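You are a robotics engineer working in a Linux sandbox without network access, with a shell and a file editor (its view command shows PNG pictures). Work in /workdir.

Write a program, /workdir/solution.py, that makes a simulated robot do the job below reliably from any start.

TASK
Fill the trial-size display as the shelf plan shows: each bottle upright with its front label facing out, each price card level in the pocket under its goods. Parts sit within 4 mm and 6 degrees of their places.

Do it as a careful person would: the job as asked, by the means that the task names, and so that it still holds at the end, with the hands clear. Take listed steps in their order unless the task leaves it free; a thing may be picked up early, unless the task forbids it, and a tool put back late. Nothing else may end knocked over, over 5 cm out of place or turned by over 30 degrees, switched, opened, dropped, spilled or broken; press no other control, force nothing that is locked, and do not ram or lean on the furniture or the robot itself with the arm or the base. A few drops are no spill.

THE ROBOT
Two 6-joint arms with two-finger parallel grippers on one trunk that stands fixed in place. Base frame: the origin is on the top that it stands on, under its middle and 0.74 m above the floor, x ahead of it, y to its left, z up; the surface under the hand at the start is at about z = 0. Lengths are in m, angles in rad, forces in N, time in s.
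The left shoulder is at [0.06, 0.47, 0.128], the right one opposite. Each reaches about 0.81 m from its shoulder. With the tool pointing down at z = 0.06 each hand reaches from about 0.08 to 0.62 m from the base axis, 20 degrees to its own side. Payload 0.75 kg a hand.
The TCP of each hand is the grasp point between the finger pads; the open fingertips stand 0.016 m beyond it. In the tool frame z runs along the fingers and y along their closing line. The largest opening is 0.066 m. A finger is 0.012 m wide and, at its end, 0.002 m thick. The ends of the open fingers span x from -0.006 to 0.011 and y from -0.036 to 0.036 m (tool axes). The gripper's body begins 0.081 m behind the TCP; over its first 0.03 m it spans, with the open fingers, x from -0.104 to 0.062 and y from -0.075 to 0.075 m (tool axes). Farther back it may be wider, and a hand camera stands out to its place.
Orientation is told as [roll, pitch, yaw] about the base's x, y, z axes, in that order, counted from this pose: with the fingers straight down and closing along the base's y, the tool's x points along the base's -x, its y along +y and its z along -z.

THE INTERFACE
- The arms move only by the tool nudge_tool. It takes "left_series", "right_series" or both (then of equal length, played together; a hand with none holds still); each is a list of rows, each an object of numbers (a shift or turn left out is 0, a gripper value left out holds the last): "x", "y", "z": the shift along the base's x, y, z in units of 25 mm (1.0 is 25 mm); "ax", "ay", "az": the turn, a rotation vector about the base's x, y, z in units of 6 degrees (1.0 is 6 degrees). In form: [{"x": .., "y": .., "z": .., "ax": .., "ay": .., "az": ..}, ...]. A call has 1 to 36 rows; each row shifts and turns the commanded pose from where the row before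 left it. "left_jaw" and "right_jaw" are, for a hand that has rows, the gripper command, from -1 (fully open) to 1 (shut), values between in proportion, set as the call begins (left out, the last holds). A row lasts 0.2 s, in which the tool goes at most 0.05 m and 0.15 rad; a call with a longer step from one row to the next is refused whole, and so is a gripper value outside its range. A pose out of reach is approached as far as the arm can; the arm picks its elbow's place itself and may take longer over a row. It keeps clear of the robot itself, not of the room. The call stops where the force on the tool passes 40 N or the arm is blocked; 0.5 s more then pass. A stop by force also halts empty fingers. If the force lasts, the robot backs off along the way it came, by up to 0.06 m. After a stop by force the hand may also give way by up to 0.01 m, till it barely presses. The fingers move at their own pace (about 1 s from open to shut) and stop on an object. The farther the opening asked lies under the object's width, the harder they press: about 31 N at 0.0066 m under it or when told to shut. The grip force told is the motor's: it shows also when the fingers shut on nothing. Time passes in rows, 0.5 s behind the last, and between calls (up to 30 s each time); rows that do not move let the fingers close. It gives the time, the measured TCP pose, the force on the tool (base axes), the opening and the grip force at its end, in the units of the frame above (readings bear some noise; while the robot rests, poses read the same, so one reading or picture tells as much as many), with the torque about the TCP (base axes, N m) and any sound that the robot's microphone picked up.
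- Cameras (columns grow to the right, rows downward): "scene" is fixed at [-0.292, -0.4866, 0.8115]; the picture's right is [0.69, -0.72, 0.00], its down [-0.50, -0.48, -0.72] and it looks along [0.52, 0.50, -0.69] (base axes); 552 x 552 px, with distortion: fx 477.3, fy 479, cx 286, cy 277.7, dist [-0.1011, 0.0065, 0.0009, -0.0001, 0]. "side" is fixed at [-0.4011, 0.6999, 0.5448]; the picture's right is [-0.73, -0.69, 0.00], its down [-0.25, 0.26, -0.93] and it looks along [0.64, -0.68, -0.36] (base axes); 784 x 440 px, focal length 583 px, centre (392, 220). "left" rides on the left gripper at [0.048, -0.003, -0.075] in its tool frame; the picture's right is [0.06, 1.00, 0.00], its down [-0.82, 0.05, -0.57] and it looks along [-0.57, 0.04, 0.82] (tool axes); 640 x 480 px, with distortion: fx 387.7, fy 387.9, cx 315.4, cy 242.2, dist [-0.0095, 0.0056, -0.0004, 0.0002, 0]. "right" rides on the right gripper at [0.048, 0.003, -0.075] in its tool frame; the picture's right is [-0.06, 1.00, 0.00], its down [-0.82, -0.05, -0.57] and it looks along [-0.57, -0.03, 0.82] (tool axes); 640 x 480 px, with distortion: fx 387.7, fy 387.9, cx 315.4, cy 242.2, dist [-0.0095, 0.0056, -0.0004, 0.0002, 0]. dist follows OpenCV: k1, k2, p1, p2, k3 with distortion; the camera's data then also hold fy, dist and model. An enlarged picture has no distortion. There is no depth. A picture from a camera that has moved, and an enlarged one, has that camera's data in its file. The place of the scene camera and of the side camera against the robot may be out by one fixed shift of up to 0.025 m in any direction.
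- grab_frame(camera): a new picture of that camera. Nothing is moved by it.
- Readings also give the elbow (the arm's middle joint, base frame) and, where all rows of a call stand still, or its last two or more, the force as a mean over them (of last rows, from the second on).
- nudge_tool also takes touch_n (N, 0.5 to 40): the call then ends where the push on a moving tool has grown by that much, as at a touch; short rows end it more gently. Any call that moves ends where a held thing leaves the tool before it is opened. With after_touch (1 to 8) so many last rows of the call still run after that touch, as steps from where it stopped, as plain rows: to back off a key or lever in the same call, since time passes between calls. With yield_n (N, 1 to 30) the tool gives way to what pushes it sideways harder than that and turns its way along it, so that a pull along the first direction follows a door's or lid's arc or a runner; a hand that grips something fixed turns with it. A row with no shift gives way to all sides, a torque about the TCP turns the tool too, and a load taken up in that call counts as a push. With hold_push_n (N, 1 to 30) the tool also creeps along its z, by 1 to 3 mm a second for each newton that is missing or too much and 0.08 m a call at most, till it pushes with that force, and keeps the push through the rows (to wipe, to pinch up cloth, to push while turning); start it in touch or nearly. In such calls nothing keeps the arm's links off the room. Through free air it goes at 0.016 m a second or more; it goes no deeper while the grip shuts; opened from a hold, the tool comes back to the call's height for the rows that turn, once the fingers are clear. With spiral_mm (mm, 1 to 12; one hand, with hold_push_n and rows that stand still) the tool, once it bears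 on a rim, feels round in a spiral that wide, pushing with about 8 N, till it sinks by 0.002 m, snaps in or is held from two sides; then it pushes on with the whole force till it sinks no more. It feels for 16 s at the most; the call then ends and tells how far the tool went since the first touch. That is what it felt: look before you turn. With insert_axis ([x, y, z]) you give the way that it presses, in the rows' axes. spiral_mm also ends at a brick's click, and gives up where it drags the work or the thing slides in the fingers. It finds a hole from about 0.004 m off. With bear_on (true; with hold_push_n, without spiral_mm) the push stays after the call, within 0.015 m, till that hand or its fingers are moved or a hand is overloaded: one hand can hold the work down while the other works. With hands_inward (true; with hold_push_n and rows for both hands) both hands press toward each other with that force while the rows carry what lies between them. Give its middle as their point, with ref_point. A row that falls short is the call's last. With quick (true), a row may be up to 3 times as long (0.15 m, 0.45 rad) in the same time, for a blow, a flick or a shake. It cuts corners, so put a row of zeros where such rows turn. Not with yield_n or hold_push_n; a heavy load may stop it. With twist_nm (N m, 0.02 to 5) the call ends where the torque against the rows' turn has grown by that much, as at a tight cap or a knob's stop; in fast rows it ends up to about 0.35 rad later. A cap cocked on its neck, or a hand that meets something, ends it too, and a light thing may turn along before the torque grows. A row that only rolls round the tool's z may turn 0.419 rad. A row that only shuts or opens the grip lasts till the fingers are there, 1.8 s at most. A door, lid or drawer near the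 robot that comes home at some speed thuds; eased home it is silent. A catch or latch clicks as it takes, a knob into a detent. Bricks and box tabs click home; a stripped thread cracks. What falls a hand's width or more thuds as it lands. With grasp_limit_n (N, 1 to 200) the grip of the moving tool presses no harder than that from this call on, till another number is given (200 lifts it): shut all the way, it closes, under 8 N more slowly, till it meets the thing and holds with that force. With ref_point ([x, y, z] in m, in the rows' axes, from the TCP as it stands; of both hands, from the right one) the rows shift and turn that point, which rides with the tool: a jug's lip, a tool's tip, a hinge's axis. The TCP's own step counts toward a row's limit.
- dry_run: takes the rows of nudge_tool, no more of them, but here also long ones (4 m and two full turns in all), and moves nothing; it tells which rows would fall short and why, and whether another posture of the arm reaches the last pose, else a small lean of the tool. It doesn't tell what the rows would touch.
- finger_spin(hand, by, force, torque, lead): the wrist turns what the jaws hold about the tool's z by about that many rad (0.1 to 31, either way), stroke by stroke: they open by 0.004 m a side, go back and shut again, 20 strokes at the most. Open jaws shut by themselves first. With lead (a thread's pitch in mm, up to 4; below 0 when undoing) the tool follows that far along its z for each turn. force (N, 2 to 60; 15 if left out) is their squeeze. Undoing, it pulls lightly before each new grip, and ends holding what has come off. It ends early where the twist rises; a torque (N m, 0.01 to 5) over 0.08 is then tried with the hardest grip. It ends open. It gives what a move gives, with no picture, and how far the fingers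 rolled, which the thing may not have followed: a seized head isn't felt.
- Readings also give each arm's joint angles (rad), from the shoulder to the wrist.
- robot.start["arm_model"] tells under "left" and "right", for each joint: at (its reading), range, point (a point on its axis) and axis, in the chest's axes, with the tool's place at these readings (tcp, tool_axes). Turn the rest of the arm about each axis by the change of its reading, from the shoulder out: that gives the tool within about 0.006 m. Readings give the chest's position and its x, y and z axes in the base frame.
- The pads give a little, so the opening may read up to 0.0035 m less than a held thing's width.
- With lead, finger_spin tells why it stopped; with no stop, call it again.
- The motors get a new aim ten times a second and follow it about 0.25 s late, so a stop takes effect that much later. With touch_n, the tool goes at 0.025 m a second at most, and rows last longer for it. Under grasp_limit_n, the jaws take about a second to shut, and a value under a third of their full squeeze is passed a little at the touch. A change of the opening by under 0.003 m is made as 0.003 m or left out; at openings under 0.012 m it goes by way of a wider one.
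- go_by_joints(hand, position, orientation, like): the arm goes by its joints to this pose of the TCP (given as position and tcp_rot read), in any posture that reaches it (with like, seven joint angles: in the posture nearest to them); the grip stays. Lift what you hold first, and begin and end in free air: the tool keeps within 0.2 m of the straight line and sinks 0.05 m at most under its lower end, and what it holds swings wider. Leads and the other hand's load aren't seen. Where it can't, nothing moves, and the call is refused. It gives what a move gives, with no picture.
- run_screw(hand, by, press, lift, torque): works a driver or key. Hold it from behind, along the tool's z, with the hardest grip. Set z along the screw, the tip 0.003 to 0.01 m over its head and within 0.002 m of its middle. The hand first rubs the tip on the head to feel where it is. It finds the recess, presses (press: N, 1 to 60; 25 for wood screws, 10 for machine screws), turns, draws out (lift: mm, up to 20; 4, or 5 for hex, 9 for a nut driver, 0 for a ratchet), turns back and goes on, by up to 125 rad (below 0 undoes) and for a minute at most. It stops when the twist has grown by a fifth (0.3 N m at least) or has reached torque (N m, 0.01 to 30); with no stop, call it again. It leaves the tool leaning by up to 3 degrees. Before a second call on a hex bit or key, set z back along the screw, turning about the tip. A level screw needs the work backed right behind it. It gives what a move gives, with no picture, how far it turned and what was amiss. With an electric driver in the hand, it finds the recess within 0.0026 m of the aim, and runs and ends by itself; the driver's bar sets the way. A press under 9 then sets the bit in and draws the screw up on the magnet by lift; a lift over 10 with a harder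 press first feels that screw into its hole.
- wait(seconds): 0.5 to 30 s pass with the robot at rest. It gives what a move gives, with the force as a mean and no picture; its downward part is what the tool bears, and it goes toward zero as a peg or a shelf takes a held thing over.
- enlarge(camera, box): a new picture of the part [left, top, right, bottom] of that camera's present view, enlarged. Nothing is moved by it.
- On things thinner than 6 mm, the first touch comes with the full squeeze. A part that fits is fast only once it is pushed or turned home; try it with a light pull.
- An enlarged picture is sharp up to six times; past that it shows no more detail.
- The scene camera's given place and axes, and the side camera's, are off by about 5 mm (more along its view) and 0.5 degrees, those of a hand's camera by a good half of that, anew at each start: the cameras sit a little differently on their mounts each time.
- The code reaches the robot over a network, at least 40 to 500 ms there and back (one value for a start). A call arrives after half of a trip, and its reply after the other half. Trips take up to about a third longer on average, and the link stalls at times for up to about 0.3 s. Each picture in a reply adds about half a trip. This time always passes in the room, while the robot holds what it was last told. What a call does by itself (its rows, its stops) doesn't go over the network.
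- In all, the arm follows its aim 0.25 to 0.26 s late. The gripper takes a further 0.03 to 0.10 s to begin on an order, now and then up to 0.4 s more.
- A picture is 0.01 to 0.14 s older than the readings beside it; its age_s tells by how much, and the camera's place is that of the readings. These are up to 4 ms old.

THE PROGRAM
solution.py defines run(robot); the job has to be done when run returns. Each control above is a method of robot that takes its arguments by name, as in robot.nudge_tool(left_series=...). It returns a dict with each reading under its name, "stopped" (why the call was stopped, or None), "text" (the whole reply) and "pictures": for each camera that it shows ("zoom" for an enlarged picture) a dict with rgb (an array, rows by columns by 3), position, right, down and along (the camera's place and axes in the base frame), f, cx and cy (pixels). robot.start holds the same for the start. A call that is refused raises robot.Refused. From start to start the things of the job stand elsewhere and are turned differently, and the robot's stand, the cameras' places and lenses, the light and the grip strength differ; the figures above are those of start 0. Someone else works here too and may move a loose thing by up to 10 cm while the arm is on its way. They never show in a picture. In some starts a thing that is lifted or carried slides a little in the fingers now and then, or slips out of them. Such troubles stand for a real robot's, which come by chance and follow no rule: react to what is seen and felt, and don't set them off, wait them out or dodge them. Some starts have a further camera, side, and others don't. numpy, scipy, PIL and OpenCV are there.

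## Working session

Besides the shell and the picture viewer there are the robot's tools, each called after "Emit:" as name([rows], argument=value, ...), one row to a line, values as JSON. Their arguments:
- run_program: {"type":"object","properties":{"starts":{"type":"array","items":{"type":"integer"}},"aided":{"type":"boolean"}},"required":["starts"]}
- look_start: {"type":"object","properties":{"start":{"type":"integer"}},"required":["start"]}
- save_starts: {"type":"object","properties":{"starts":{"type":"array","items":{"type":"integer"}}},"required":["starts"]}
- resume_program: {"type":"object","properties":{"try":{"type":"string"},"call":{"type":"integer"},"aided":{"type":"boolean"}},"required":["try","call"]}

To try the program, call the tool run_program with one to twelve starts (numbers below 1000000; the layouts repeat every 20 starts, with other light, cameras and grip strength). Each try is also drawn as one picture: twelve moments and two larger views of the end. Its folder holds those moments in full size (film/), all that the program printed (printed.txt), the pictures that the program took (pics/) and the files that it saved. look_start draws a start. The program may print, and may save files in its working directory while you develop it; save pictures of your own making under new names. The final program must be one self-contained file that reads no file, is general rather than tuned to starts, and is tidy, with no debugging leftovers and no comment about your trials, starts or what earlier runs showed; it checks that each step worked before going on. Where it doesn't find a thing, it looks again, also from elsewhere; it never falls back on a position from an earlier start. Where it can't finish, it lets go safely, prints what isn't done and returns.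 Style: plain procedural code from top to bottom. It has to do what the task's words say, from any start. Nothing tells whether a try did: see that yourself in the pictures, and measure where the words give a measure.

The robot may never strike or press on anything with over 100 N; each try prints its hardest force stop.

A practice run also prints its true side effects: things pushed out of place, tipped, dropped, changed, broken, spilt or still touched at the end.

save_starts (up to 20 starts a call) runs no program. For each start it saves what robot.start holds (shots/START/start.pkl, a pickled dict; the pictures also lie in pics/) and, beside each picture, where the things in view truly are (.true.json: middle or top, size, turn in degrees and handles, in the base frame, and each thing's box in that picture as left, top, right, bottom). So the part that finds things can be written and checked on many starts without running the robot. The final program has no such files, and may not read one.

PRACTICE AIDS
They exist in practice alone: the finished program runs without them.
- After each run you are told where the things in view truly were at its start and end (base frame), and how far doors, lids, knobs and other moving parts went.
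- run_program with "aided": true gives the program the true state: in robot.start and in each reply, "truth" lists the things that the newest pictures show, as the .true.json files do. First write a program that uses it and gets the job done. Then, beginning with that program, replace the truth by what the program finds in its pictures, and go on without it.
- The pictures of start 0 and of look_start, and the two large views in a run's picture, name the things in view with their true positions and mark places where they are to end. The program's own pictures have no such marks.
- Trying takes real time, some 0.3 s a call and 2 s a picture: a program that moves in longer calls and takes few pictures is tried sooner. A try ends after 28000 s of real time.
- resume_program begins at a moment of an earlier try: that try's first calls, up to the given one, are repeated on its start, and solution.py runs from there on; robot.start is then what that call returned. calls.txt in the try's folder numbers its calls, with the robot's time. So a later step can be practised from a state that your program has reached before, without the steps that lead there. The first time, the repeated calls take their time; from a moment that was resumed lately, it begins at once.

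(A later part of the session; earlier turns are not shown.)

```bash
cd /workdir; python3 -c "
import pickle,json,glob
for s in range(20):
    d=pickle.load(open(f'shots/{s}/start.pkl','rb'))
    print('START',s,list(d['pictures']),d['pictures']['scene']['position'],d['pictures']['scene']['rgb'].shape,d['pictures']['scene']['f'],d['left_position'],d['right_position'])
    th={}
    for f in glob.glob(f'shots/{s}/pics/*.true.json'):
        for t in json.load(open(f))['things']:
            th[(t['name'],tuple(t['centre']))]=t
    for k in sorted(th):
        t=th[k]
        if s<4 or 'trial' in t['name']: print('   ',t['name'][:32].ljust(32),t['centre'],t['size'],t['yaw'],t['tilt'])
" | head -320
```

```text
START 0 ['scene', 'right', 'left', 'side'] [-0.292  -0.4866  0.8115] (552, 552, 3) 477.3 [0.3962, 0.4696, 0.2843] [0.2939, -0.3599, 0.2901]
    lavender tester bottle           [0.3, -0.455, 0.046] [0.041, 0.041, 0.092] -78.0 0
    lime tester bottle               [0.38, -0.455, 0.046] [0.041, 0.041, 0.092] -110.0 0
    orange spray cap                 [0.295, -0.53, 0.013] [0.026, 0.026, 0.025] -90.0 0
    sandal tester bottle             [0.22, -0.455, 0.046] [0.041, 0.041, 0.092] -82.0 0
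    trial bathroom cleaner bottle    [0.238, -0.175, 0.073] [0.049, 0.035, 0.146] 92.0 0
    trial bathroom cleaner bottle    [0.471, 0.286, 0.073] [0.049, 0.035, 0.146] -152.0 0
    trial bathroom cleaner price car [0.202, 0.026, 0.031] [0.078, 0.001, 0.051] -90.0 2
    trial disinfectant bottle        [0.191, 0.272, 0.066] [0.045, 0.045, 0.132] 12.0 0
    trial disinfectant bottle        [0.458, -0.311, 0.066] [0.045, 0.045, 0.132] 177.0 0
    trial disinfectant price card    [0.202, 0.118, 0.031] [0.078, 0.001, 0.051] -90.0 2
    trial floor cleaner bottle       [0.073, -0.242, 0.073] [0.056, 0.034, 0.146] 119.0 0
    trial floor cleaner bottle       [0.37, 0.285, 0.073] [0.056, 0.034, 0.146] 94.0 0
    trial floor cleaner price card   [0.202, -0.066, 0.031] [0.078, 0.001, 0.051] -90.0 2
    trial toilet cleaner bottle      [0.3, 0.245, 0.075] [0.064, 0.036, 0.15] -74.0 0
    trial toilet cleaner bottle      [0.369, -0.335, 0.075] [0.064, 0.036, 0.15] -107.0 0
    trial toilet cleaner price card  [0.202, -0.158, 0.031] [0.078, 0.001, 0.051] -90.0 2
START 1 ['scene', 'right', 'left', 'side'] [-0.1092  0.5966  0.8979] (552, 552, 3) 490.3 [0.3009, 0.47, 0.325] [0.2739, -0.3169, 0.3579]
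    lavender tester bottle           [0.3, -0.455, 0.046] [0.041, 0.041, 0.092] -78.0 0
    lime tester bottle               [0.38, -0.455, 0.046] [0.041, 0.041, 0.092] -110.0 0
    orange spray cap                 [0.295, -0.53, 0.013] [0.026, 0.026, 0.025] -90.0 0
    sandal tester bottle             [0.22, -0.455, 0.046] [0.041, 0.041, 0.092] -82.0 0
    trial bathroom cleaner bottle    [0.298, -0.293, 0.073] [0.049, 0.035, 0.146] 87.0 0
    trial bathroom cleaner bottle    [0.551, 0.26, 0.073] [0.049, 0.035, 0.146] -99.0 0
    trial bathroom cleaner price car [0.202, 0.026, 0.031] [0.078, 0.001, 0.051] -90.0 2
    trial disinfectant bottle        [0.108, 0.243, 0.066] [0.045, 0.045, 0.132] 17.0 0
    trial disinfectant bottle        [0.472, -0.315, 0.066] [0.045, 0.045, 0.132] -165.0 0
    trial disinfectant price card    [0.202, 0.118, 0.031] [0.078, 0.001, 0.051] -90.0 2
    trial floor cleaner bottle       [0.192, -0.292, 0.073] [0.056, 0.034, 0.146] -101.0 0
    trial floor cleaner bottle       [0.394, 0.211, 0.073] [0.056, 0.034, 0.146] 22.0 0
    trial floor cleaner price card   [0.202, -0.066, 0.031] [0.078, 0.001, 0.051] -90.0 2
    trial toilet cleaner bottle      [0.294, 0.242, 0.075] [0.064, 0.036, 0.15] -68.0 0
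    trial toilet cleaner bottle      [0.36, -0.278, 0.075] [0.064, 0.036, 0.15] -111.0 0
    trial toilet cleaner price card  [0.202, -0.158, 0.031] [0.078, 0.001, 0.051] -90.0 2
START 2 ['scene', 'right', 'left', 'side'] [-0.304  -0.5617  0.6477] (552, 552, 3) 522.6 [0.3465, 0.065, 0.2506] [0.2837, -0.2113, 0.3028]
    lavender tester bottle           [0.3, -0.405, 0.046] [0.041, 0.041, 0.092] -78.0 0
    lime tester bottle               [0.38, -0.405, 0.046] [0.041, 0.041, 0.092] -110.0 0
    sandal tester bottle             [0.22, -0.405, 0.046] [0.041, 0.041, 0.092] -82.0 0
    shelf plan                       [0.59, 0.03, 0.133] [0.42, 0.193, 0.265] -86.0 0
    trial bathroom cleaner bottle    [0.21, -0.196, 0.073] [0.049, 0.035, 0.146] 78.0 0
    trial bathroom cleaner bottle    [0.466, 0.288, 0.073] [0.049, 0.035, 0.146] -96.0 0
    trial bathroom cleaner price car [0.202, 0.076, 0.031] [0.078, 0.001, 0.051] -90.0 2
    trial disinfectant bottle        [0.122, 0.198, 0.066] [0.045, 0.045, 0.132] 71.0 0
    trial disinfectant bottle        [0.525, -0.259, 0.066] [0.045, 0.045, 0.132] -158.0 0
    trial disinfectant price card    [0.202, 0.168, 0.031] [0.078, 0.001, 0.051] -90.0 2
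    trial floor cleaner bottle       [0.118, -0.145, 0.073] [0.056, 0.034, 0.146] -69.0 0
    trial floor cleaner bottle       [0.384, 0.3, 0.073] [0.056, 0.034, 0.146] -73.0 0
    trial floor cleaner price card   [0.202, -0.016, 0.031] [0.078, 0.001, 0.051] -90.0 2
    trial toilet cleaner bottle      [0.28, 0.309, 0.075] [0.064, 0.036, 0.15] -96.0 0
    trial toilet cleaner bottle      [0.369, -0.256, 0.075] [0.064, 0.036, 0.15] 44.0 0
    trial toilet cleaner price card  [0.202, -0.108, 0.031] [0.078, 0.001, 0.051] -90.0 2
START 3 ['scene', 'right', 'left', 'side'] [-0.2603  0.6141  0.7772] (552, 552, 3) 542.8 [0.2859, 0.036, 0.2506] [0.2983, -0.1888, 0.2521]
    lavender tester bottle           [0.3, -0.355, 0.046] [0.041, 0.041, 0.092] -78.0 0
    lime tester bottle               [0.38, -0.355, 0.046] [0.041, 0.041, 0.092] -110.0 0
    sandal tester bottle             [0.22, -0.355, 0.046] [0.041, 0.041, 0.092] -82.0 0
    shelf plan                       [0.569, 0.086, 0.133] [0.42, 0.193, 0.265] -90.0 0
    trial bathroom cleaner bottle    [0.246, -0.114, 0.073] [0.049, 0.035, 0.146] 74.0 0
    trial bathroom cleaner bottle    [0.471, 0.371, 0.073] [0.049, 0.035, 0.146] -157.0 0
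    trial bathroom cleaner price car [0.202, 0.126, 0.031] [0.078, 0.001, 0.051] -90.0 2
    trial disinfectant bottle        [0.078, 0.223, 0.066] [0.045, 0.045, 0.132] 68.0 0
    trial disinfectant bottle        [0.498, -0.204, 0.066] [0.045, 0.045, 0.132] 174.0 0
    trial disinfectant price card    [0.202, 0.218, 0.031] [0.078, 0.001, 0.051] -90.0 2
    trial floor cleaner bottle       [0.21, -0.209, 0.073] [0.056, 0.034, 0.146] -57.0 0
    trial floor cleaner bottle       [0.386, 0.381, 0.073] [0.056, 0.034, 0.146] 141.0 0
    trial floor cleaner price card   [0.202, 0.034, 0.031] [0.078, 0.001, 0.051] -90.0 2
    trial toilet cleaner bottle      [0.283, 0.34, 0.075] [0.064, 0.036, 0.15] -95.0 0
    trial toilet cleaner bottle      [0.368, -0.222, 0.075] [0.064, 0.036, 0.15] -134.0 0
    trial toilet cleaner price card  [0.202, -0.058, 0.031] [0.078, 0.001, 0.051] -90.0 2
START 4 ['scene', 'right', 'left', 'side'] [-0.0838 -0.4931  0.9045] (552, 552, 3) 526.5 [0.3962, 0.4696, 0.2688] [0.3915, -0.396, 0.2751]
    trial bathroom cleaner bottle    [0.206, -0.265, 0.073] [0.049, 0.035, 0.146] 103.0 0
    trial bathroom cleaner bottle    [0.542, 0.262, 0.073] [0.049, 0.035, 0.146] -151.0 0
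    trial bathroom cleaner price car [0.202, 0.026, 0.031] [0.078, 0.001, 0.051] -90.0 2
    trial disinfectant bottle        [0.103, 0.201, 0.066] [0.045, 0.045, 0.132] 72.0 0
    trial disinfectant bottle        [0.49, -0.324, 0.066] [0.045, 0.045, 0.132] -171.0 0
    trial disinfectant price card    [0.202, 0.118, 0.031] [0.078, 0.001, 0.051] -90.0 2
    trial floor cleaner bottle       [0.119, -0.234, 0.073] [0.056, 0.034, 0.146] -85.0 0
    trial floor cleaner bottle       [0.375, 0.241, 0.073] [0.056, 0.034, 0.146] 174.0 0
    trial floor cleaner price card   [0.202, -0.066, 0.031] [0.078, 0.001, 0.051] -90.0 2
    trial toilet cleaner bottle      [0.285, 0.304, 0.075] [0.064, 0.036, 0.15] -58.0 0
    trial toilet cleaner bottle      [0.385, -0.275, 0.075] [0.064, 0.036, 0.15] -161.0 0
    trial toilet cleaner price card  [0.202, -0.158, 0.031] [0.078, 0.001, 0.051] -90.0 2
START 5 ['scene', 'right', 'left', 'side'] [-0.0704  0.0144  0.6368] (552, 552, 3) 328.3 [0.319, 0.1511, 0.2517] [0.3458, -0.0736, 0.2503]
    trial bathroom cleaner bottle    [0.322, -0.11, 0.073] [0.049, 0.035, 0.146] -6.0 0
    trial bathroom cleaner bottle    [0.471, 0.42, 0.073] [0.049, 0.035, 0.146] -14.0 0
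    trial bathroom cleaner price car [0.202, 0.176, 0.031] [0.078, 0.001, 0.051] -90.0 2
    trial disinfectant bottle        [0.224, 0.352, 0.023] [0.045, 0.045, 0.132] 18.0 90
    trial disinfectant bottle        [0.481, -0.186, 0.066] [0.045, 0.045, 0.132] 179.0 0
    trial disinfectant price card    [0.202, 0.268, 0.031] [0.078, 0.001, 0.051] -90.0 2
    trial floor cleaner bottle       [0.266, -0.212, 0.073] [0.056, 0.034, 0.146] -68.0 0
    trial floor cleaner bottle       [0.382, 0.424, 0.073] [0.056, 0.034, 0.146] -113.0 0
    trial floor cleaner price card   [0.202, 0.084, 0.031] [0.078, 0.001, 0.051] -90.0 2
    trial toilet cleaner bottle      [0.285, 0.387, 0.075] [0.064, 0.036, 0.15] -91.0 0
    trial toilet cleaner bottle      [0.391, -0.091, 0.075] [0.064, 0.036, 0.15] -109.0 0
    trial toilet cleaner price card  [0.202, -0.008, 0.031] [0.078, 0.001, 0.051] -90.0 2
START 6 ['scene', 'right', 'left', 'side'] [-0.2669  0.4925  0.8836] (552, 552, 3) 516.1 [0.3965, 0.4697, 0.2911] [0.2972, -0.2937, 0.2979]
    trial bathroom cleaner bottle    [0.29, -0.321, 0.073] [0.049, 0.035, 0.146] 97.0 0
    trial bathroom cleaner bottle    [0.421, 0.21, 0.073] [0.049, 0.035, 0.146] -118.0 0
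    trial bathroom cleaner price car [0.202, 0.026, 0.031] [0.078, 0.001, 0.051] -90.0 2
    trial disinfectant bottle        [0.162, 0.273, 0.066] [0.045, 0.045, 0.132] -109.0 0
    trial disinfectant bottle        [0.433, -0.352, 0.066] [0.045, 0.045, 0.132] -133.0 0
    trial disinfectant price card    [0.202, 0.118, 0.031] [0.078, 0.001, 0.051] -90.0 2
    trial floor cleaner bottle       [0.14, -0.246, 0.073] [0.056, 0.034, 0.146] -41.0 0
    trial floor cleaner bottle       [0.388, 0.293, 0.073] [0.056, 0.034, 0.146] 52.0 0
    trial floor cleaner price card   [0.202, -0.066, 0.031] [0.078, 0.001, 0.051] -90.0 2
    trial toilet cleaner bottle      [0.3, 0.212, 0.075] [0.064, 0.036, 0.15] -102.0 0
    trial toilet cleaner bottle      [0.385, -0.262, 0.075] [0.064, 0.036, 0.15] -133.0 0
    trial toilet cleaner price card  [0.202, -0.158, 0.031] [0.078, 0.001, 0.051] -90.0 2
START 7 ['scene', 'right', 'left', 'side'] [-0.1605 -0.4639  0.7595] (552, 552, 3) 534.0 [0.2873, 0.0252, 0.2506] [0.3259, -0.2613, 0.2526]
    trial bathroom cleaner bottle    [0.244, -0.193, 0.073] [0.049, 0.035, 0.146] 83.0 0
    trial bathroom cleaner bottle    [0.486, 0.391, 0.073] [0.049, 0.035, 0.146] -154.0 0
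    trial bathroom cleaner price car [0.202, 0.126, 0.031] [0.078, 0.001, 0.051] -90.0 2
    trial disinfectant bottle        [0.251, 0.22, 0.066] [0.045, 0.045, 0.132] 42.0 0
    trial disinfectant bottle        [0.459, -0.224, 0.066] [0.045, 0.045, 0.132] 165.0 0
    trial disinfectant price card    [0.202, 0.218, 0.031] [0.078, 0.001, 0.051] -90.0 2
    trial floor cleaner bottle       [0.166, -0.202, 0.073] [0.056, 0.034, 0.146] -82.0 0
    trial floor cleaner bottle       [0.361, 0.336, 0.073] [0.056, 0.034, 0.146] 104.0 0
    trial floor cleaner price card   [0.202, 0.034, 0.031] [0.078, 0.001, 0.051] -90.0 2
    trial toilet cleaner bottle      [0.284, 0.368, 0.075] [0.064, 0.036, 0.15] -81.0 0
    trial toilet cleaner bottle      [0.374, -0.206, 0.075] [0.064, 0.036, 0.15] -146.0 0
    trial toilet cleaner price card  [0.202, -0.058, 0.031] [0.078, 0.001, 0.051] -90.0 2
START 8 ['scene', 'right', 'left', 'side'] [-0.6342  1.5575  1.4345] (552, 552, 3) 685.3 [0.2762, 0.0828, 0.2885] [0.3005, -0.1855, 0.2523]
    trial bathroom cleaner bottle    [0.276, -0.232, 0.073] [0.049, 0.035, 0.146] 95.0 0
    trial bathroom cleaner bottle    [0.569, 0.343, 0.073] [0.049, 0.035, 0.146] -123.0 0
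    trial bathroom cleaner price car [0.202, 0.126, 0.031] [0.078, 0.001, 0.051] -90.0 2
    trial disinfectant bottle        [0.235, 0.371, 0.066] [0.045, 0.045, 0.132] 23.0 0
    trial disinfectant bottle        [0.515, -0.199, 0.066] [0.045, 0.045, 0.132] -128.0 0
    trial disinfectant price card    [0.202, 0.218, 0.031] [0.078, 0.001, 0.051] -90.0 2
    trial floor cleaner bottle       [0.195, -0.219, 0.073] [0.056, 0.034, 0.146] -56.0 0
    trial floor cleaner bottle       [0.385, 0.378, 0.073] [0.056, 0.034, 0.146] 62.0 0
    trial floor cleaner price card   [0.202, 0.034, 0.031] [0.078, 0.001, 0.051] -90.0 2
    trial toilet cleaner bottle      [0.309, 0.336, 0.075] [0.064, 0.036, 0.15] -70.0 0
    trial toilet cleaner bottle      [0.365, -0.191, 0.075] [0.064, 0.036, 0.15] -109.0 0
    trial toilet cleaner price card  [0.202, -0.058, 0.031] [0.078, 0.001, 0.051] -90.0 2
START 9 ['scene', 'right', 'left', 'side'] [-0.2929 -0.4338  0.6911] (552, 552, 3) 445.3 [0.3299, 0.1234, 0.251] [0.2967, -0.1912, 0.2524]
    trial bathroom cleaner bottle    [0.306, -0.199, 0.073] [0.049, 0.035, 0.146] 114.0 0
    trial bathroom cleaner bottle    [0.529, 0.373, 0.073] [0.049, 0.035, 0.146] -114.0 0
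    trial bathroom cleaner price car [0.202, 0.126, 0.031] [0.078, 0.001, 0.051] -90.0 2
    trial disinfectant bottle        [0.214, 0.391, 0.066] [0.045, 0.045, 0.132] 106.0 0
    trial disinfectant bottle        [0.499, -0.22, 0.066] [0.045, 0.045, 0.132] -163.0 0
    trial disinfectant price card    [0.202, 0.218, 0.031] [0.078, 0.001, 0.051] -90.0 2
    trial floor cleaner bottle       [0.153, -0.223, 0.073] [0.056, 0.034, 0.146] 18.0 0
    trial floor cleaner bottle       [0.372, 0.355, 0.073] [0.056, 0.034, 0.146] 72.0 0
    trial floor cleaner price card   [0.202, 0.034, 0.031] [0.078, 0.001, 0.051] -90.0 2
    trial toilet cleaner bottle      [0.302, 0.413, 0.075] [0.064, 0.036, 0.15] 80.0 0
    trial toilet cleaner bottle      [0.367, -0.165, 0.075] [0.064, 0.036, 0.15] -86.0 0
    trial toilet cleaner price card  [0.202, -0.058, 0.031] [0.078, 0.001, 0.051] -90.0 2
START 10 ['scene', 'right', 'left', 'side'] [-0.072   0.0165  0.6354] (552, 552, 3) 353.7 [0.3289, 0.1261, 0.2509] [0.3164, -0.1549, 0.2521]
    trial bathroom cleaner bottle    [0.285, -0.192, 0.073] [0.049, 0.035, 0.146] 98.0 0
    trial bathroom cleaner bottle    [0.475, 0.348, 0.073] [0.049, 0.035, 0.146] -153.0 0
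    trial bathroom cleaner price car [0.202, 0.126, 0.031] [0.078, 0.001, 0.051] -90.0 2
    trial disinfectant bottle        [0.159, 0.329, 0.066] [0.045, 0.045, 0.132] 59.0 0
    trial disinfectant bottle        [0.457, -0.25, 0.066] [0.045, 0.045, 0.132] 61.0 0
    trial disinfectant price card    [0.202, 0.218, 0.031] [0.078, 0.001, 0.051] -90.0 2
    trial floor cleaner bottle       [0.19, -0.169, 0.073] [0.056, 0.034, 0.146] 58.0 0
    trial floor cleaner bottle       [0.402, 0.398, 0.073] [0.056, 0.034, 0.146] 93.0 0
    trial floor cleaner price card   [0.202, 0.034, 0.031] [0.078, 0.001, 0.051] -90.0 2
    trial toilet cleaner bottle      [0.294, 0.376, 0.075] [0.064, 0.036, 0.15] -120.0 0
    trial toilet cleaner bottle      [0.363, -0.159, 0.075] [0.064, 0.036, 0.15] 84.0 0
    trial toilet cleaner price card  [0.202, -0.058, 0.031] [0.078, 0.001, 0.051] -90.0 2
START 11 ['scene', 'right', 'left', 'side'] [0.6635 0.6435 0.6958] (552, 552, 3) 537.8 [0.2767, 0.0806, 0.2714] [0.314, -0.1612, 0.2514]
    trial bathroom cleaner bottle    [0.294, -0.218, 0.073] [0.049, 0.035, 0.146] 85.0 0
    trial bathroom cleaner bottle    [0.499, 0.389, 0.073] [0.049, 0.035, 0.146] -121.0 0
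    trial bathroom cleaner price car [0.202, 0.126, 0.031] [0.078, 0.001, 0.051] -90.0 2
    trial disinfectant bottle        [0.252, 0.302, 0.066] [0.045, 0.045, 0.132] 174.0 0
    trial disinfectant bottle        [0.485, -0.206, 0.066] [0.045, 0.045, 0.132] 176.0 0
    trial disinfectant price card    [0.202, 0.218, 0.031] [0.078, 0.001, 0.051] -90.0 2
    trial floor cleaner bottle       [0.202, -0.206, 0.073] [0.056, 0.034, 0.146] 10.0 0
    trial floor cleaner bottle       [0.373, 0.388, 0.073] [0.056, 0.034, 0.146] 95.0 0
    trial floor cleaner price card   [0.202, 0.034, 0.031] [0.078, 0.001, 0.051] -90.0 2
    trial toilet cleaner bottle      [0.308, 0.388, 0.075] [0.064, 0.036, 0.15] -74.0 0
    trial toilet cleaner bottle      [0.373, -0.21, 0.075] [0.064, 0.036, 0.15] -104.0 0
    trial toilet cleaner price card  [0.202, -0.058, 0.031] [0.078, 0.001, 0.051] -90.0 2
START 12 ['scene', 'right', 'left', 'side'] [-0.3575  0.7917  1.0502] (552, 552, 3) 619.1 [0.3433, 0.0803, 0.2509] [0.3095, -0.169, 0.2517]
    trial bathroom cleaner bottle    [0.248, -0.087, 0.073] [0.049, 0.035, 0.146] 104.0 0
    trial bathroom cleaner bottle    [0.448, 0.381, 0.073] [0.049, 0.035, 0.146] -139.0 0
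    trial bathroom cleaner price car [0.202, 0.126, 0.031] [0.078, 0.001, 0.051] -90.0 2
    trial disinfectant bottle        [0.128, 0.221, 0.066] [0.045, 0.045, 0.132] -127.0 0
    trial disinfectant bottle        [0.529, -0.19, 0.066] [0.045, 0.045, 0.132] -158.0 0
    trial disinfectant price card    [0.202, 0.218, 0.031] [0.078, 0.001, 0.051] -90.0 2
    trial floor cleaner bottle       [0.094, -0.131, 0.073] [0.056, 0.034, 0.146] -29.0 0
    trial floor cleaner bottle       [0.368, 0.311, 0.073] [0.056, 0.034, 0.146] 59.0 0
    trial floor cleaner price card   [0.202, 0.034, 0.031] [0.078, 0.001, 0.051] -90.0 2
    trial toilet cleaner bottle      [0.296, 0.336, 0.075] [0.064, 0.036, 0.15] -95.0 0
    trial toilet cleaner bottle      [0.357, -0.236, 0.075] [0.064, 0.036, 0.15] -100.0 0
    trial toilet cleaner price card  [0.202, -0.058, 0.031] [0.078, 0.001, 0.051] -90.0 2
START 13 ['scene', 'right', 'left', 'side'] [-0.1244 -0.3003  0.9036] (552, 552, 3) 479.9 [0.3456, 0.072, 0.2504] [0.2952, -0.1942, 0.2878]
    trial bathroom cleaner bottle    [0.278, -0.209, 0.073] [0.049, 0.035, 0.146] 63.0 0
    trial bathroom cleaner bottle    [0.547, 0.357, 0.073] [0.049, 0.035, 0.146] -138.0 0
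    trial bathroom cleaner price car [0.202, 0.126, 0.031] [0.078, 0.001, 0.051] -90.0 2
    trial disinfectant bottle        [0.124, 0.305, 0.066] [0.045, 0.045, 0.132] 6.0 0
    trial disinfectant bottle        [0.468, -0.197, 0.066] [0.045, 0.045, 0.132] 180.0 0
    trial disinfectant price card    [0.202, 0.218, 0.031] [0.078, 0.001, 0.051] -90.0 2
    trial floor cleaner bottle       [0.123, -0.158, 0.073] [0.056, 0.034, 0.146] -16.0 0
    trial floor cleaner bottle       [0.399, 0.349, 0.073] [0.056, 0.034, 0.146] 68.0 0
    trial floor cleaner price card   [0.202, 0.034, 0.031] [0.078, 0.001, 0.051] -90.0 2
    trial toilet cleaner bottle      [0.287, 0.355, 0.075] [0.064, 0.036, 0.15] 76.0 0
    trial toilet cleaner bottle      [0.376, -0.19, 0.075] [0.064, 0.036, 0.15] 131.0 0
    trial toilet cleaner price card  [0.202, -0.058, 0.031] [0.078, 0.001, 0.051] -90.0 2
START 14 ['scene', 'right', 'left', 'side'] [-0.0771  0.0146  0.6298] (552, 552, 3) 310.7 [0.286, 0.0361, 0.2509] [0.2906, -0.2009, 0.3162]
    trial bathroom cleaner bottle    [0.294, -0.202, 0.073] [0.049, 0.035, 0.146] 44.0 0
    trial bathroom cleaner bottle    [0.47, 0.355, 0.073] [0.049, 0.035, 0.146] -105.0 0
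    trial bathroom cleaner price car [0.202, 0.126, 0.031] [0.078, 0.001, 0.051] -90.0 2
    trial disinfectant bottle        [0.11, 0.232, 0.066] [0.045, 0.045, 0.132] 98.0 0
    trial disinfectant bottle        [0.467, -0.217, 0.066] [0.045, 0.045, 0.132] 176.0 0
    trial disinfectant price card    [0.202, 0.218, 0.031] [0.078, 0.001, 0.051] -90.0 2
    trial floor cleaner bottle       [0.19, -0.21, 0.073] [0.056, 0.034, 0.146] -31.0 0
    trial floor cleaner bottle       [0.384, 0.349, 0.073] [0.056, 0.034, 0.146] 83.0 0
    trial floor cleaner price card   [0.202, 0.034, 0.031] [0.078, 0.001, 0.051] -90.0 2
    trial toilet cleaner bottle      [0.316, 0.405, 0.075] [0.064, 0.036, 0.15] -67.0 0
    trial toilet cleaner bottle      [0.382, -0.198, 0.075] [0.064, 0.036, 0.15] 83.0 0
    trial toilet cleaner price card  [0.202, -0.058, 0.031] [0.078, 0.001, 0.051] -90.0 2
START 15 ['scene', 'right', 'left', 'side'] [0.6301 0.7431 0.6596] (552, 552, 3) 481.7 [0.3402, 0.0924, 0.2508] [0.3196, -0.1485, 0.2519]
    trial bathroom cleaner bottle    [0.295, -0.228, 0.073] [0.049, 0.035, 0.146] 94.0 0
    trial bathroom cleaner bottle    [0.477, 0.372, 0.073] [0.049, 0.035, 0.146] -152.0 0
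    trial bathroom cleaner price car [0.202, 0.126, 0.031] [0.078, 0.001, 0.051] -90.0 2
    trial disinfectant bottle        [0.309, 0.424, 0.066] [0.045, 0.045, 0.132] -172.0 0
    trial disinfectant bottle        [0.51, -0.223, 0.066] [0.045, 0.045, 0.132] 106.0 0
    trial disinfectant price card    [0.202, 0.218, 0.031] [0.078, 0.001, 0.051] -90.0 2
    trial floor cleaner bottle       [0.227, -0.185, 0.073] [0.056, 0.034, 0.146] -62.0 0
    trial floor cleaner bottle       [0.389, 0.366, 0.073] [0.056, 0.034, 0.146] 69.0 0
    trial floor cleaner price card   [0.202, 0.034, 0.031] [0.078, 0.001, 0.051] -90.0 2
    trial toilet cleaner bottle      [0.3, 0.342, 0.075] [0.064, 0.036, 0.15] -55.0 0
    trial toilet cleaner bottle      [0.376, -0.228, 0.075] [0.064, 0.036, 0.15] -120.0 0
    trial toilet cleaner price card  [0.202, -0.058, 0.031] [0.078, 0.001, 0.051] -90.0 2
START 16 ['scene', 'right', 'left', 'side'] [0.5083 0.5404 0.9626] (552, 552, 3) 517.6 [0.3963, 0.4697, 0.2774] [0.2613, -0.3626, 0.2835]
    trial bathroom cleaner bottle    [0.256, -0.305, 0.073] [0.049, 0.035, 0.146] 45.0 0
    trial bathroom cleaner bottle    [0.502, 0.28, 0.073] [0.049, 0.035, 0.146] -136.0 0
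    trial bathroom cleaner price car [0.202, 0.026, 0.031] [0.078, 0.001, 0.051] -90.0 2
    trial disinfectant bottle        [0.109, 0.161, 0.066] [0.045, 0.045, 0.132] 42.0 0
    trial disinfectant bottle        [0.522, -0.294, 0.066] [0.045, 0.045, 0.132] -156.0 0
    trial disinfectant price card    [0.202, 0.118, 0.031] [0.078, 0.001, 0.051] -90.0 2
    trial floor cleaner bottle       [0.127, -0.253, 0.073] [0.056, 0.034, 0.146] -41.0 0
    trial floor cleaner bottle       [0.38, 0.245, 0.073] [0.056, 0.034, 0.146] 75.0 0
    trial floor cleaner price card   [0.202, -0.066, 0.031] [0.078, 0.001, 0.051] -90.0 2
    trial toilet cleaner bottle      [0.295, 0.231, 0.075] [0.064, 0.036, 0.15] 33.0 0
    trial toilet cleaner bottle      [0.369, -0.278, 0.075] [0.064, 0.036, 0.15] -136.0 0
    trial toilet cleaner price card  [0.202, -0.158, 0.031] [0.078, 0.001, 0.051] -90.0 2
START 17 ['scene', 'right', 'left', 'side'] [ 0.5507 -0.465   0.7056] (552, 552, 3) 562.0 [0.3043, 0.2871, 0.3165] [0.2857, -0.0358, 0.2509]
    trial bathroom cleaner bottle    [0.278, -0.041, 0.073] [0.049, 0.035, 0.146] 103.0 0
    trial bathroom cleaner bottle    [0.499, 0.476, 0.073] [0.049, 0.035, 0.146] -136.0 0
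    trial bathroom cleaner price car [0.202, 0.226, 0.031] [0.078, 0.001, 0.051] -90.0 2
    trial disinfectant bottle        [0.23, 0.439, 0.023] [0.045, 0.045, 0.132] 151.0 90
    trial disinfectant bottle        [0.541, -0.087, 0.066] [0.045, 0.045, 0.132] 97.0 0
    trial disinfectant price card    [0.202, 0.318, 0.031] [0.078, 0.001, 0.051] -90.0 2
    trial floor cleaner bottle       [0.145, -0.008, 0.073] [0.056, 0.034, 0.146] -59.0 0
    trial floor cleaner bottle       [0.389, 0.417, 0.073] [0.056, 0.034, 0.146] -126.0 0
    trial floor cleaner price card   [0.202, 0.134, 0.031] [0.078, 0.001, 0.051] -90.0 2
    trial toilet cleaner bottle      [0.307, 0.452, 0.075] [0.064, 0.036, 0.15] 100.0 0
    trial toilet cleaner bottle      [0.37, -0.131, 0.075] [0.064, 0.036, 0.15] -106.0 0
    trial toilet cleaner price card  [0.202, 0.042, 0.031] [0.078, 0.001, 0.051] -90.0 2
START 18 ['scene', 'right', 'left', 'side'] [-0.2983  0.7641  1.1163] (552, 552, 3) 584.9 [0.3285, 0.1284, 0.2519] [0.2997, -0.1866, 0.2844]
    trial bathroom cleaner bottle    [0.258, -0.12, 0.073] [0.049, 0.035, 0.146] 84.0 0
    trial bathroom cleaner bottle    [0.537, 0.341, 0.073] [0.049, 0.035, 0.146] -146.0 0
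    trial bathroom cleaner price car [0.202, 0.126, 0.031] [0.078, 0.001, 0.051] -90.0 2
    trial disinfectant bottle        [0.09, 0.305, 0.066] [0.045, 0.045, 0.132] 48.0 0
    trial disinfectant bottle        [0.468, -0.21, 0.066] [0.045, 0.045, 0.132] 122.0 0
    trial disinfectant price card    [0.202, 0.218, 0.031] [0.078, 0.001, 0.051] -90.0 2
    trial floor cleaner bottle       [0.103, -0.191, 0.073] [0.056, 0.034, 0.146] 10.0 0
    trial floor cleaner bottle       [0.358, 0.388, 0.073] [0.056, 0.034, 0.146] 90.0 0
    trial floor cleaner price card   [0.202, 0.034, 0.031] [0.078, 0.001, 0.051] -90.0 2
    trial toilet cleaner bottle      [0.287, 0.396, 0.075] [0.064, 0.036, 0.15] -83.0 0
    trial toilet cleaner bottle      [0.379, -0.217, 0.075] [0.064, 0.036, 0.15] -146.0 0
    trial toilet cleaner price card  [0.202, -0.058, 0.031] [0.078, 0.001, 0.051] -90.0 2
START 19 ['scene', 'right', 'left', 'side'] [-0.2666 -0.5641  0.6265] (552, 552, 3) 493.9 [0.3466, 0.065, 0.2519] [0.2969, -0.1919, 0.3029]
    trial bathroom cleaner bottle    [0.18, -0.158, 0.073] [0.049, 0.035, 0.146] 110.0 0
    trial bathroom cleaner bottle    [0.458, 0.349, 0.073] [0.049, 0.035, 0.146] -118.0 0
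    trial bathroom cleaner price car [0.202, 0.126, 0.031] [0.078, 0.001, 0.051] -90.0 2
    trial disinfectant bottle        [0.099, 0.236, 0.066] [0.045, 0.045, 0.132] 79.0 0
    trial disinfectant bottle        [0.47, -0.202, 0.066] [0.045, 0.045, 0.132] -131.0 0
    trial disinfectant price card    [0.202, 0.218, 0.031] [0.078, 0.001, 0.051] -90.0 2
    trial floor cleaner bottle       [0.092, -0.112, 0.073] [0.056, 0.034, 0.146] -34.0 0
    trial floor cleaner bottle       [0.384, 0.361, 0.073] [0.056, 0.034, 0.146] 75.0 0
    trial floor cleaner price card   [0.202, 0.034, 0.031] [0.078, 0.001, 0.051] -90.0 2
    trial toilet cleaner bottle      [0.296, 0.329, 0.075] [0.064, 0.036, 0.15] 33.0 0
    trial toilet cleaner bottle      [0.366, -0.207, 0.075] [0.064, 0.036, 0.15] -108.0 0
    trial toilet cleaner price card  [0.202, -0.058, 0.031] [0.078, 0.001, 0.051] -90.0 2
```

```bash
cd /workdir; mkdir -p v; python3 -c "
import cv2,numpy as np
for k in range(0,20,6):
    ims=[cv2.imread(f'shots/{s}/pics/000_scene.png') for s in range(k,min(k+6,20))]
    ims=[cv2.resize(i,(552,552)) for i in ims]
    while len(ims)<6: ims.append(np.zeros_like(ims[0]))
    cv2.imwrite(f'v/sc{k}.png',np.vstack([np.hstack(ims[:3]),np.hstack(ims[3:])]))
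"
```

```text
(no output)
```

View /workdir/v/sc0.png

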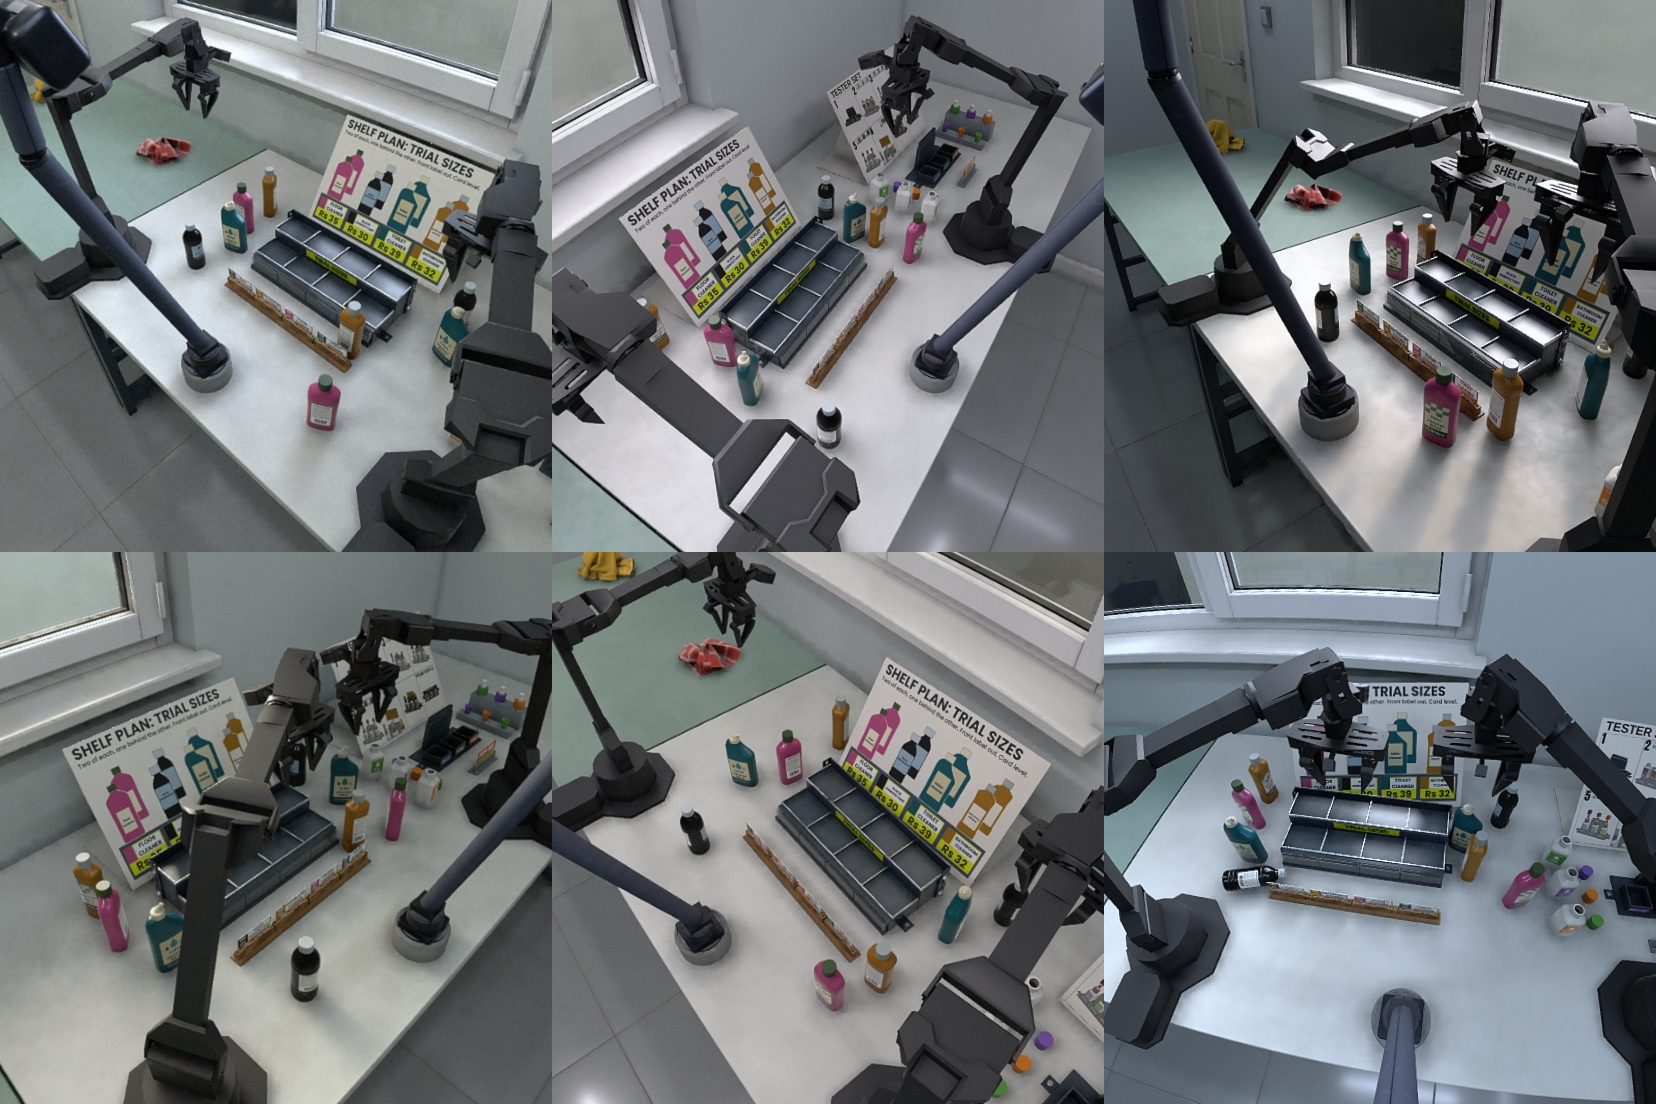

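View /workdir/v/sc6.png

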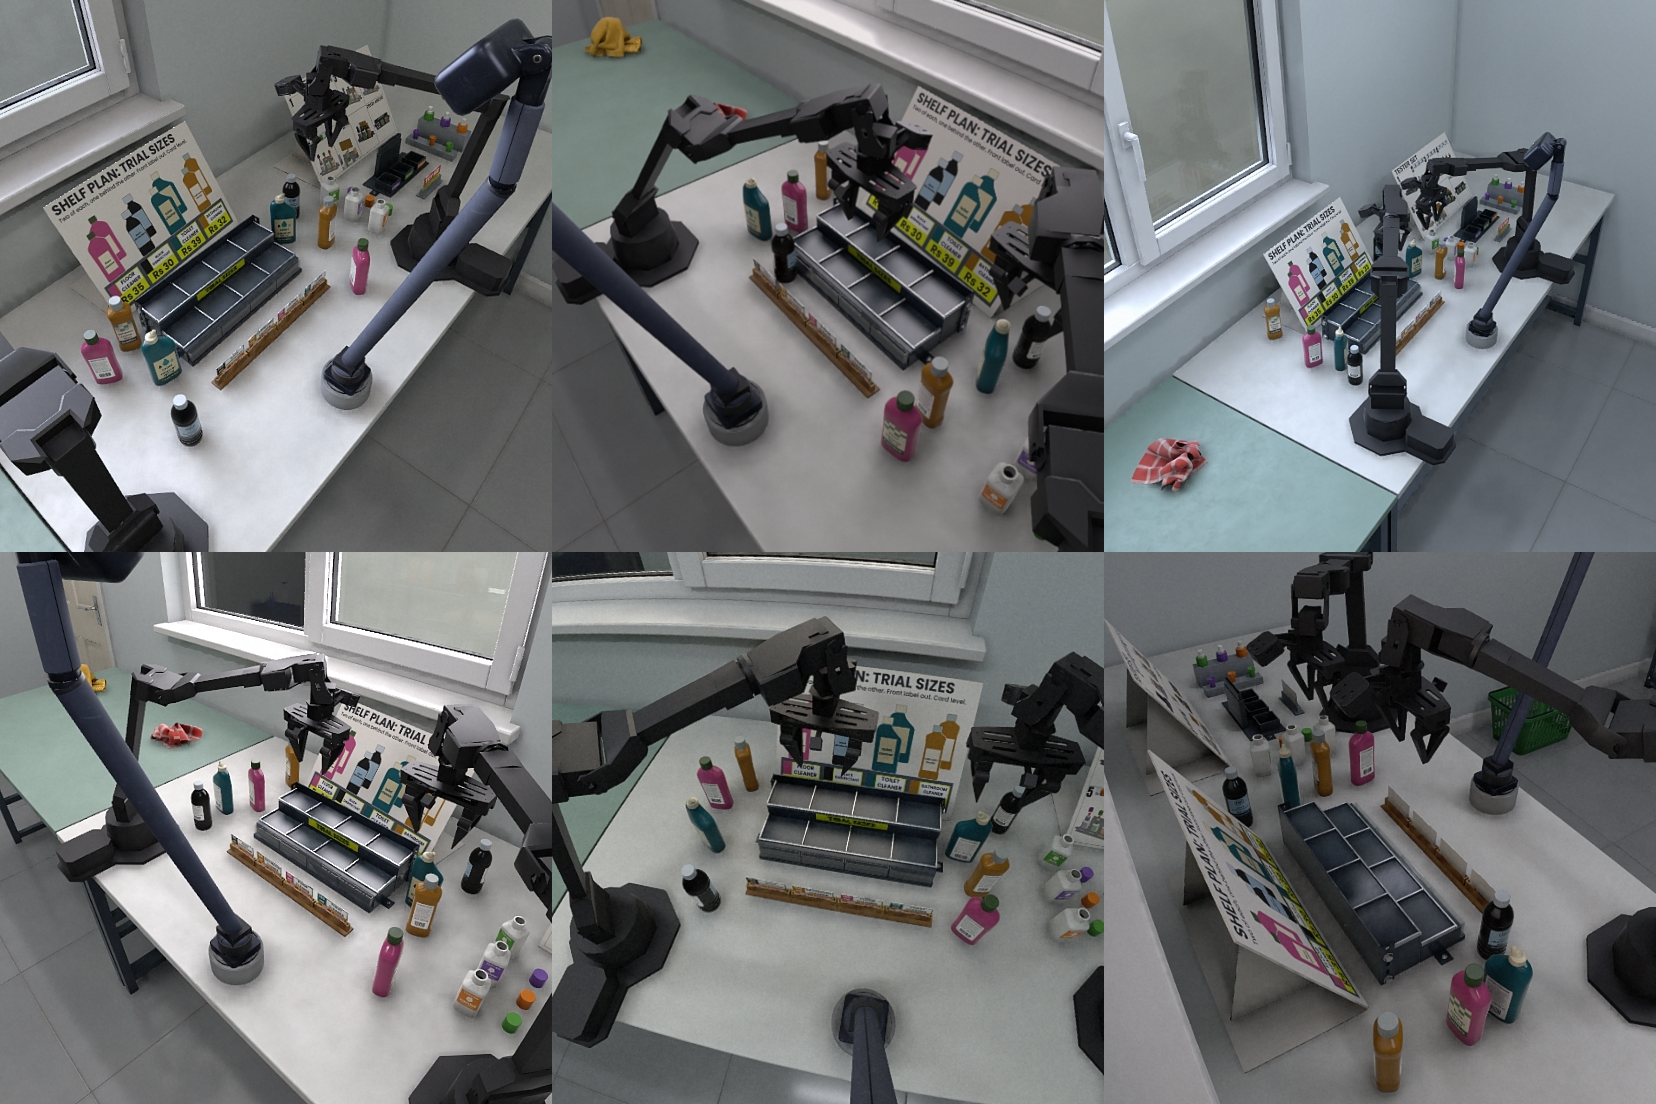

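View /workdir/v/sc12.png

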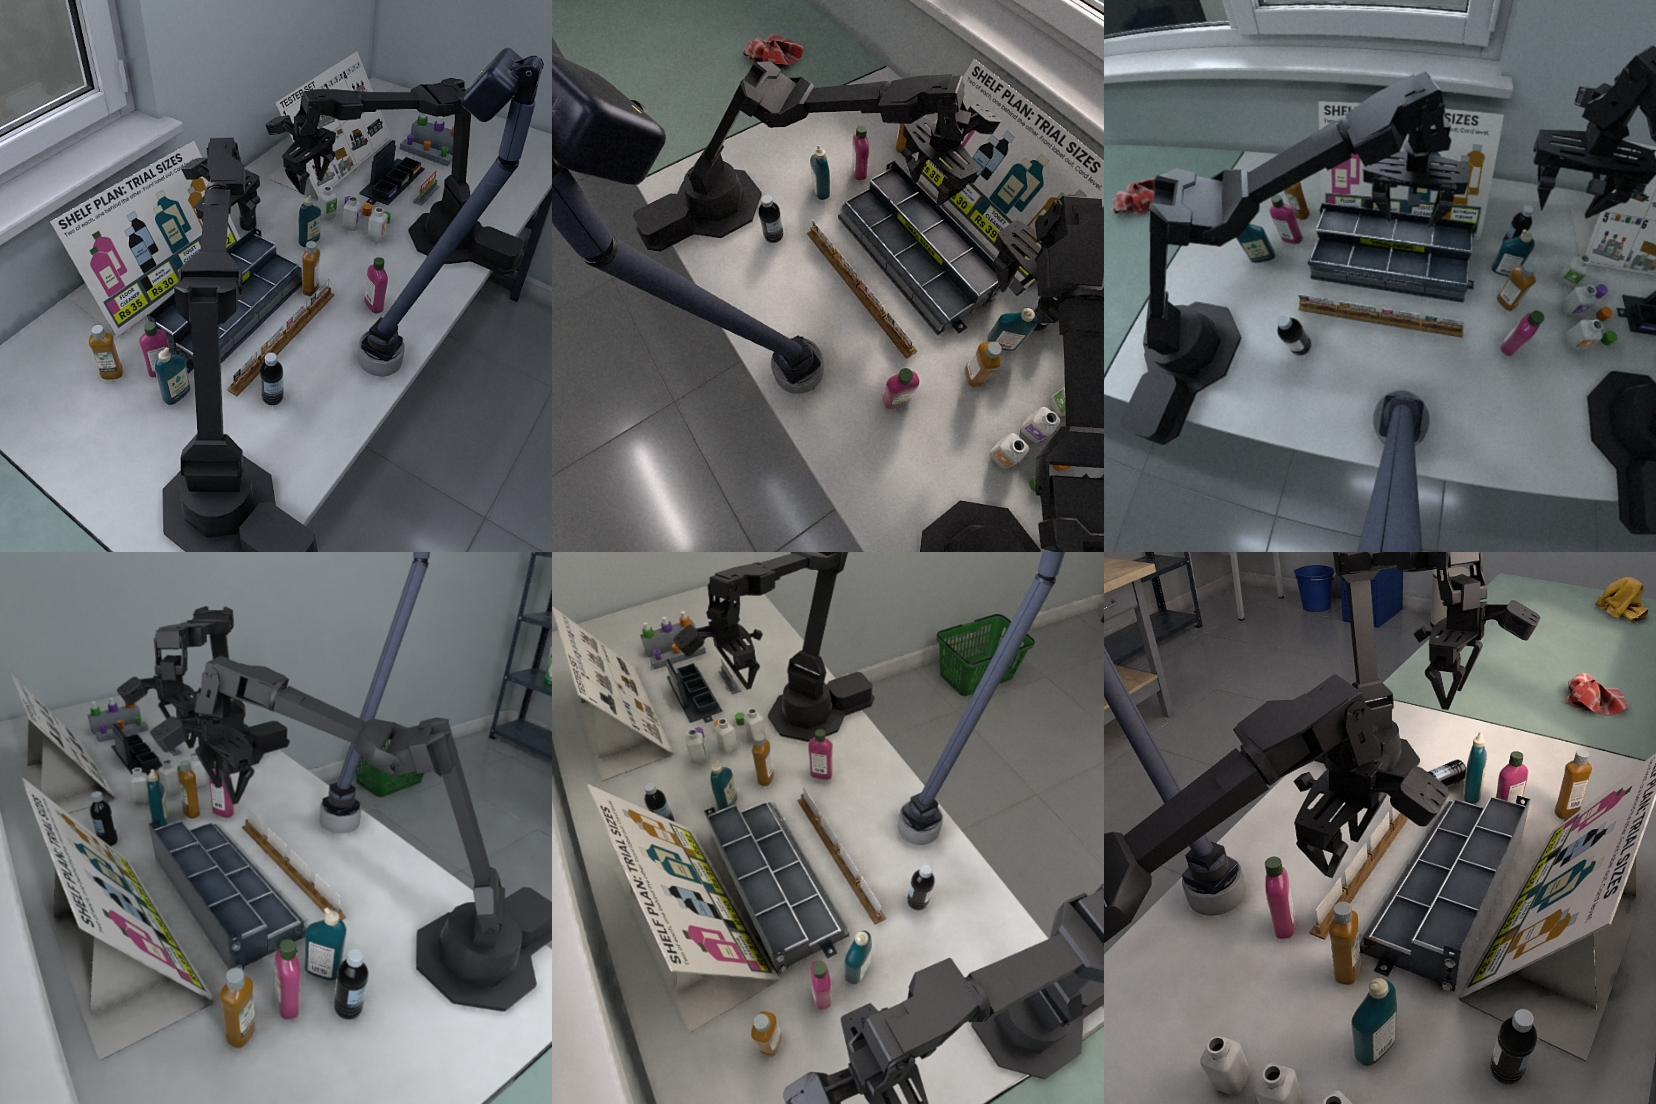

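Emit:
look_start(start=5)

```text
time: 0.0
left_position: [0.319, 0.1511, 0.2517]
left_tcp_rot: [0.013, 0.009, -0.005]
left_contact_force: [-0.5, 0.5, 1.3]
left_ft_torque: [-0.01, 0.02, 0.03]
left_finger_gap: 0.066
left_gripper_force: 0.0
left_joint angles: [0.888, 0.195, 0.0, 1.241, 0.0, 1.723, 0.883]
left_elbow: [0.1342, 0.379, 0.411]
right_position: [0.3458, -0.0736, 0.2503]
right_tcp_rot: [-0.014, 0.01, 0.004]
right_contact_force: [-0.4, 1.4, 0.8]
right_ft_torque: [-0.04, 0.04, 0.02]
right_finger_gap: 0.066
right_gripper_force: 0.1
right_joint angles: [0.946, 0.555, 0.0, 0.682, 0.002, 1.922, 0.942]
right_elbow: [0.182, -0.3008, 0.352]
chest position: [-0.0001, -0.0, 0.1281]
chest axes: [[1.0, 0.0, 0.0], [0.0, 1.0, 0.0], [0.0, 0.0, 1.0]]
head pan, tilt: [0.159, 0.932]
pictures: runs/002_start5/pics/000_scene.png, runs/002_start5/pics/000_right.png, runs/002_start5/pics/000_left.png, runs/002_start5/pics/000_side.png
```

View /workdir/runs/002_start5/pics/000_scene.png

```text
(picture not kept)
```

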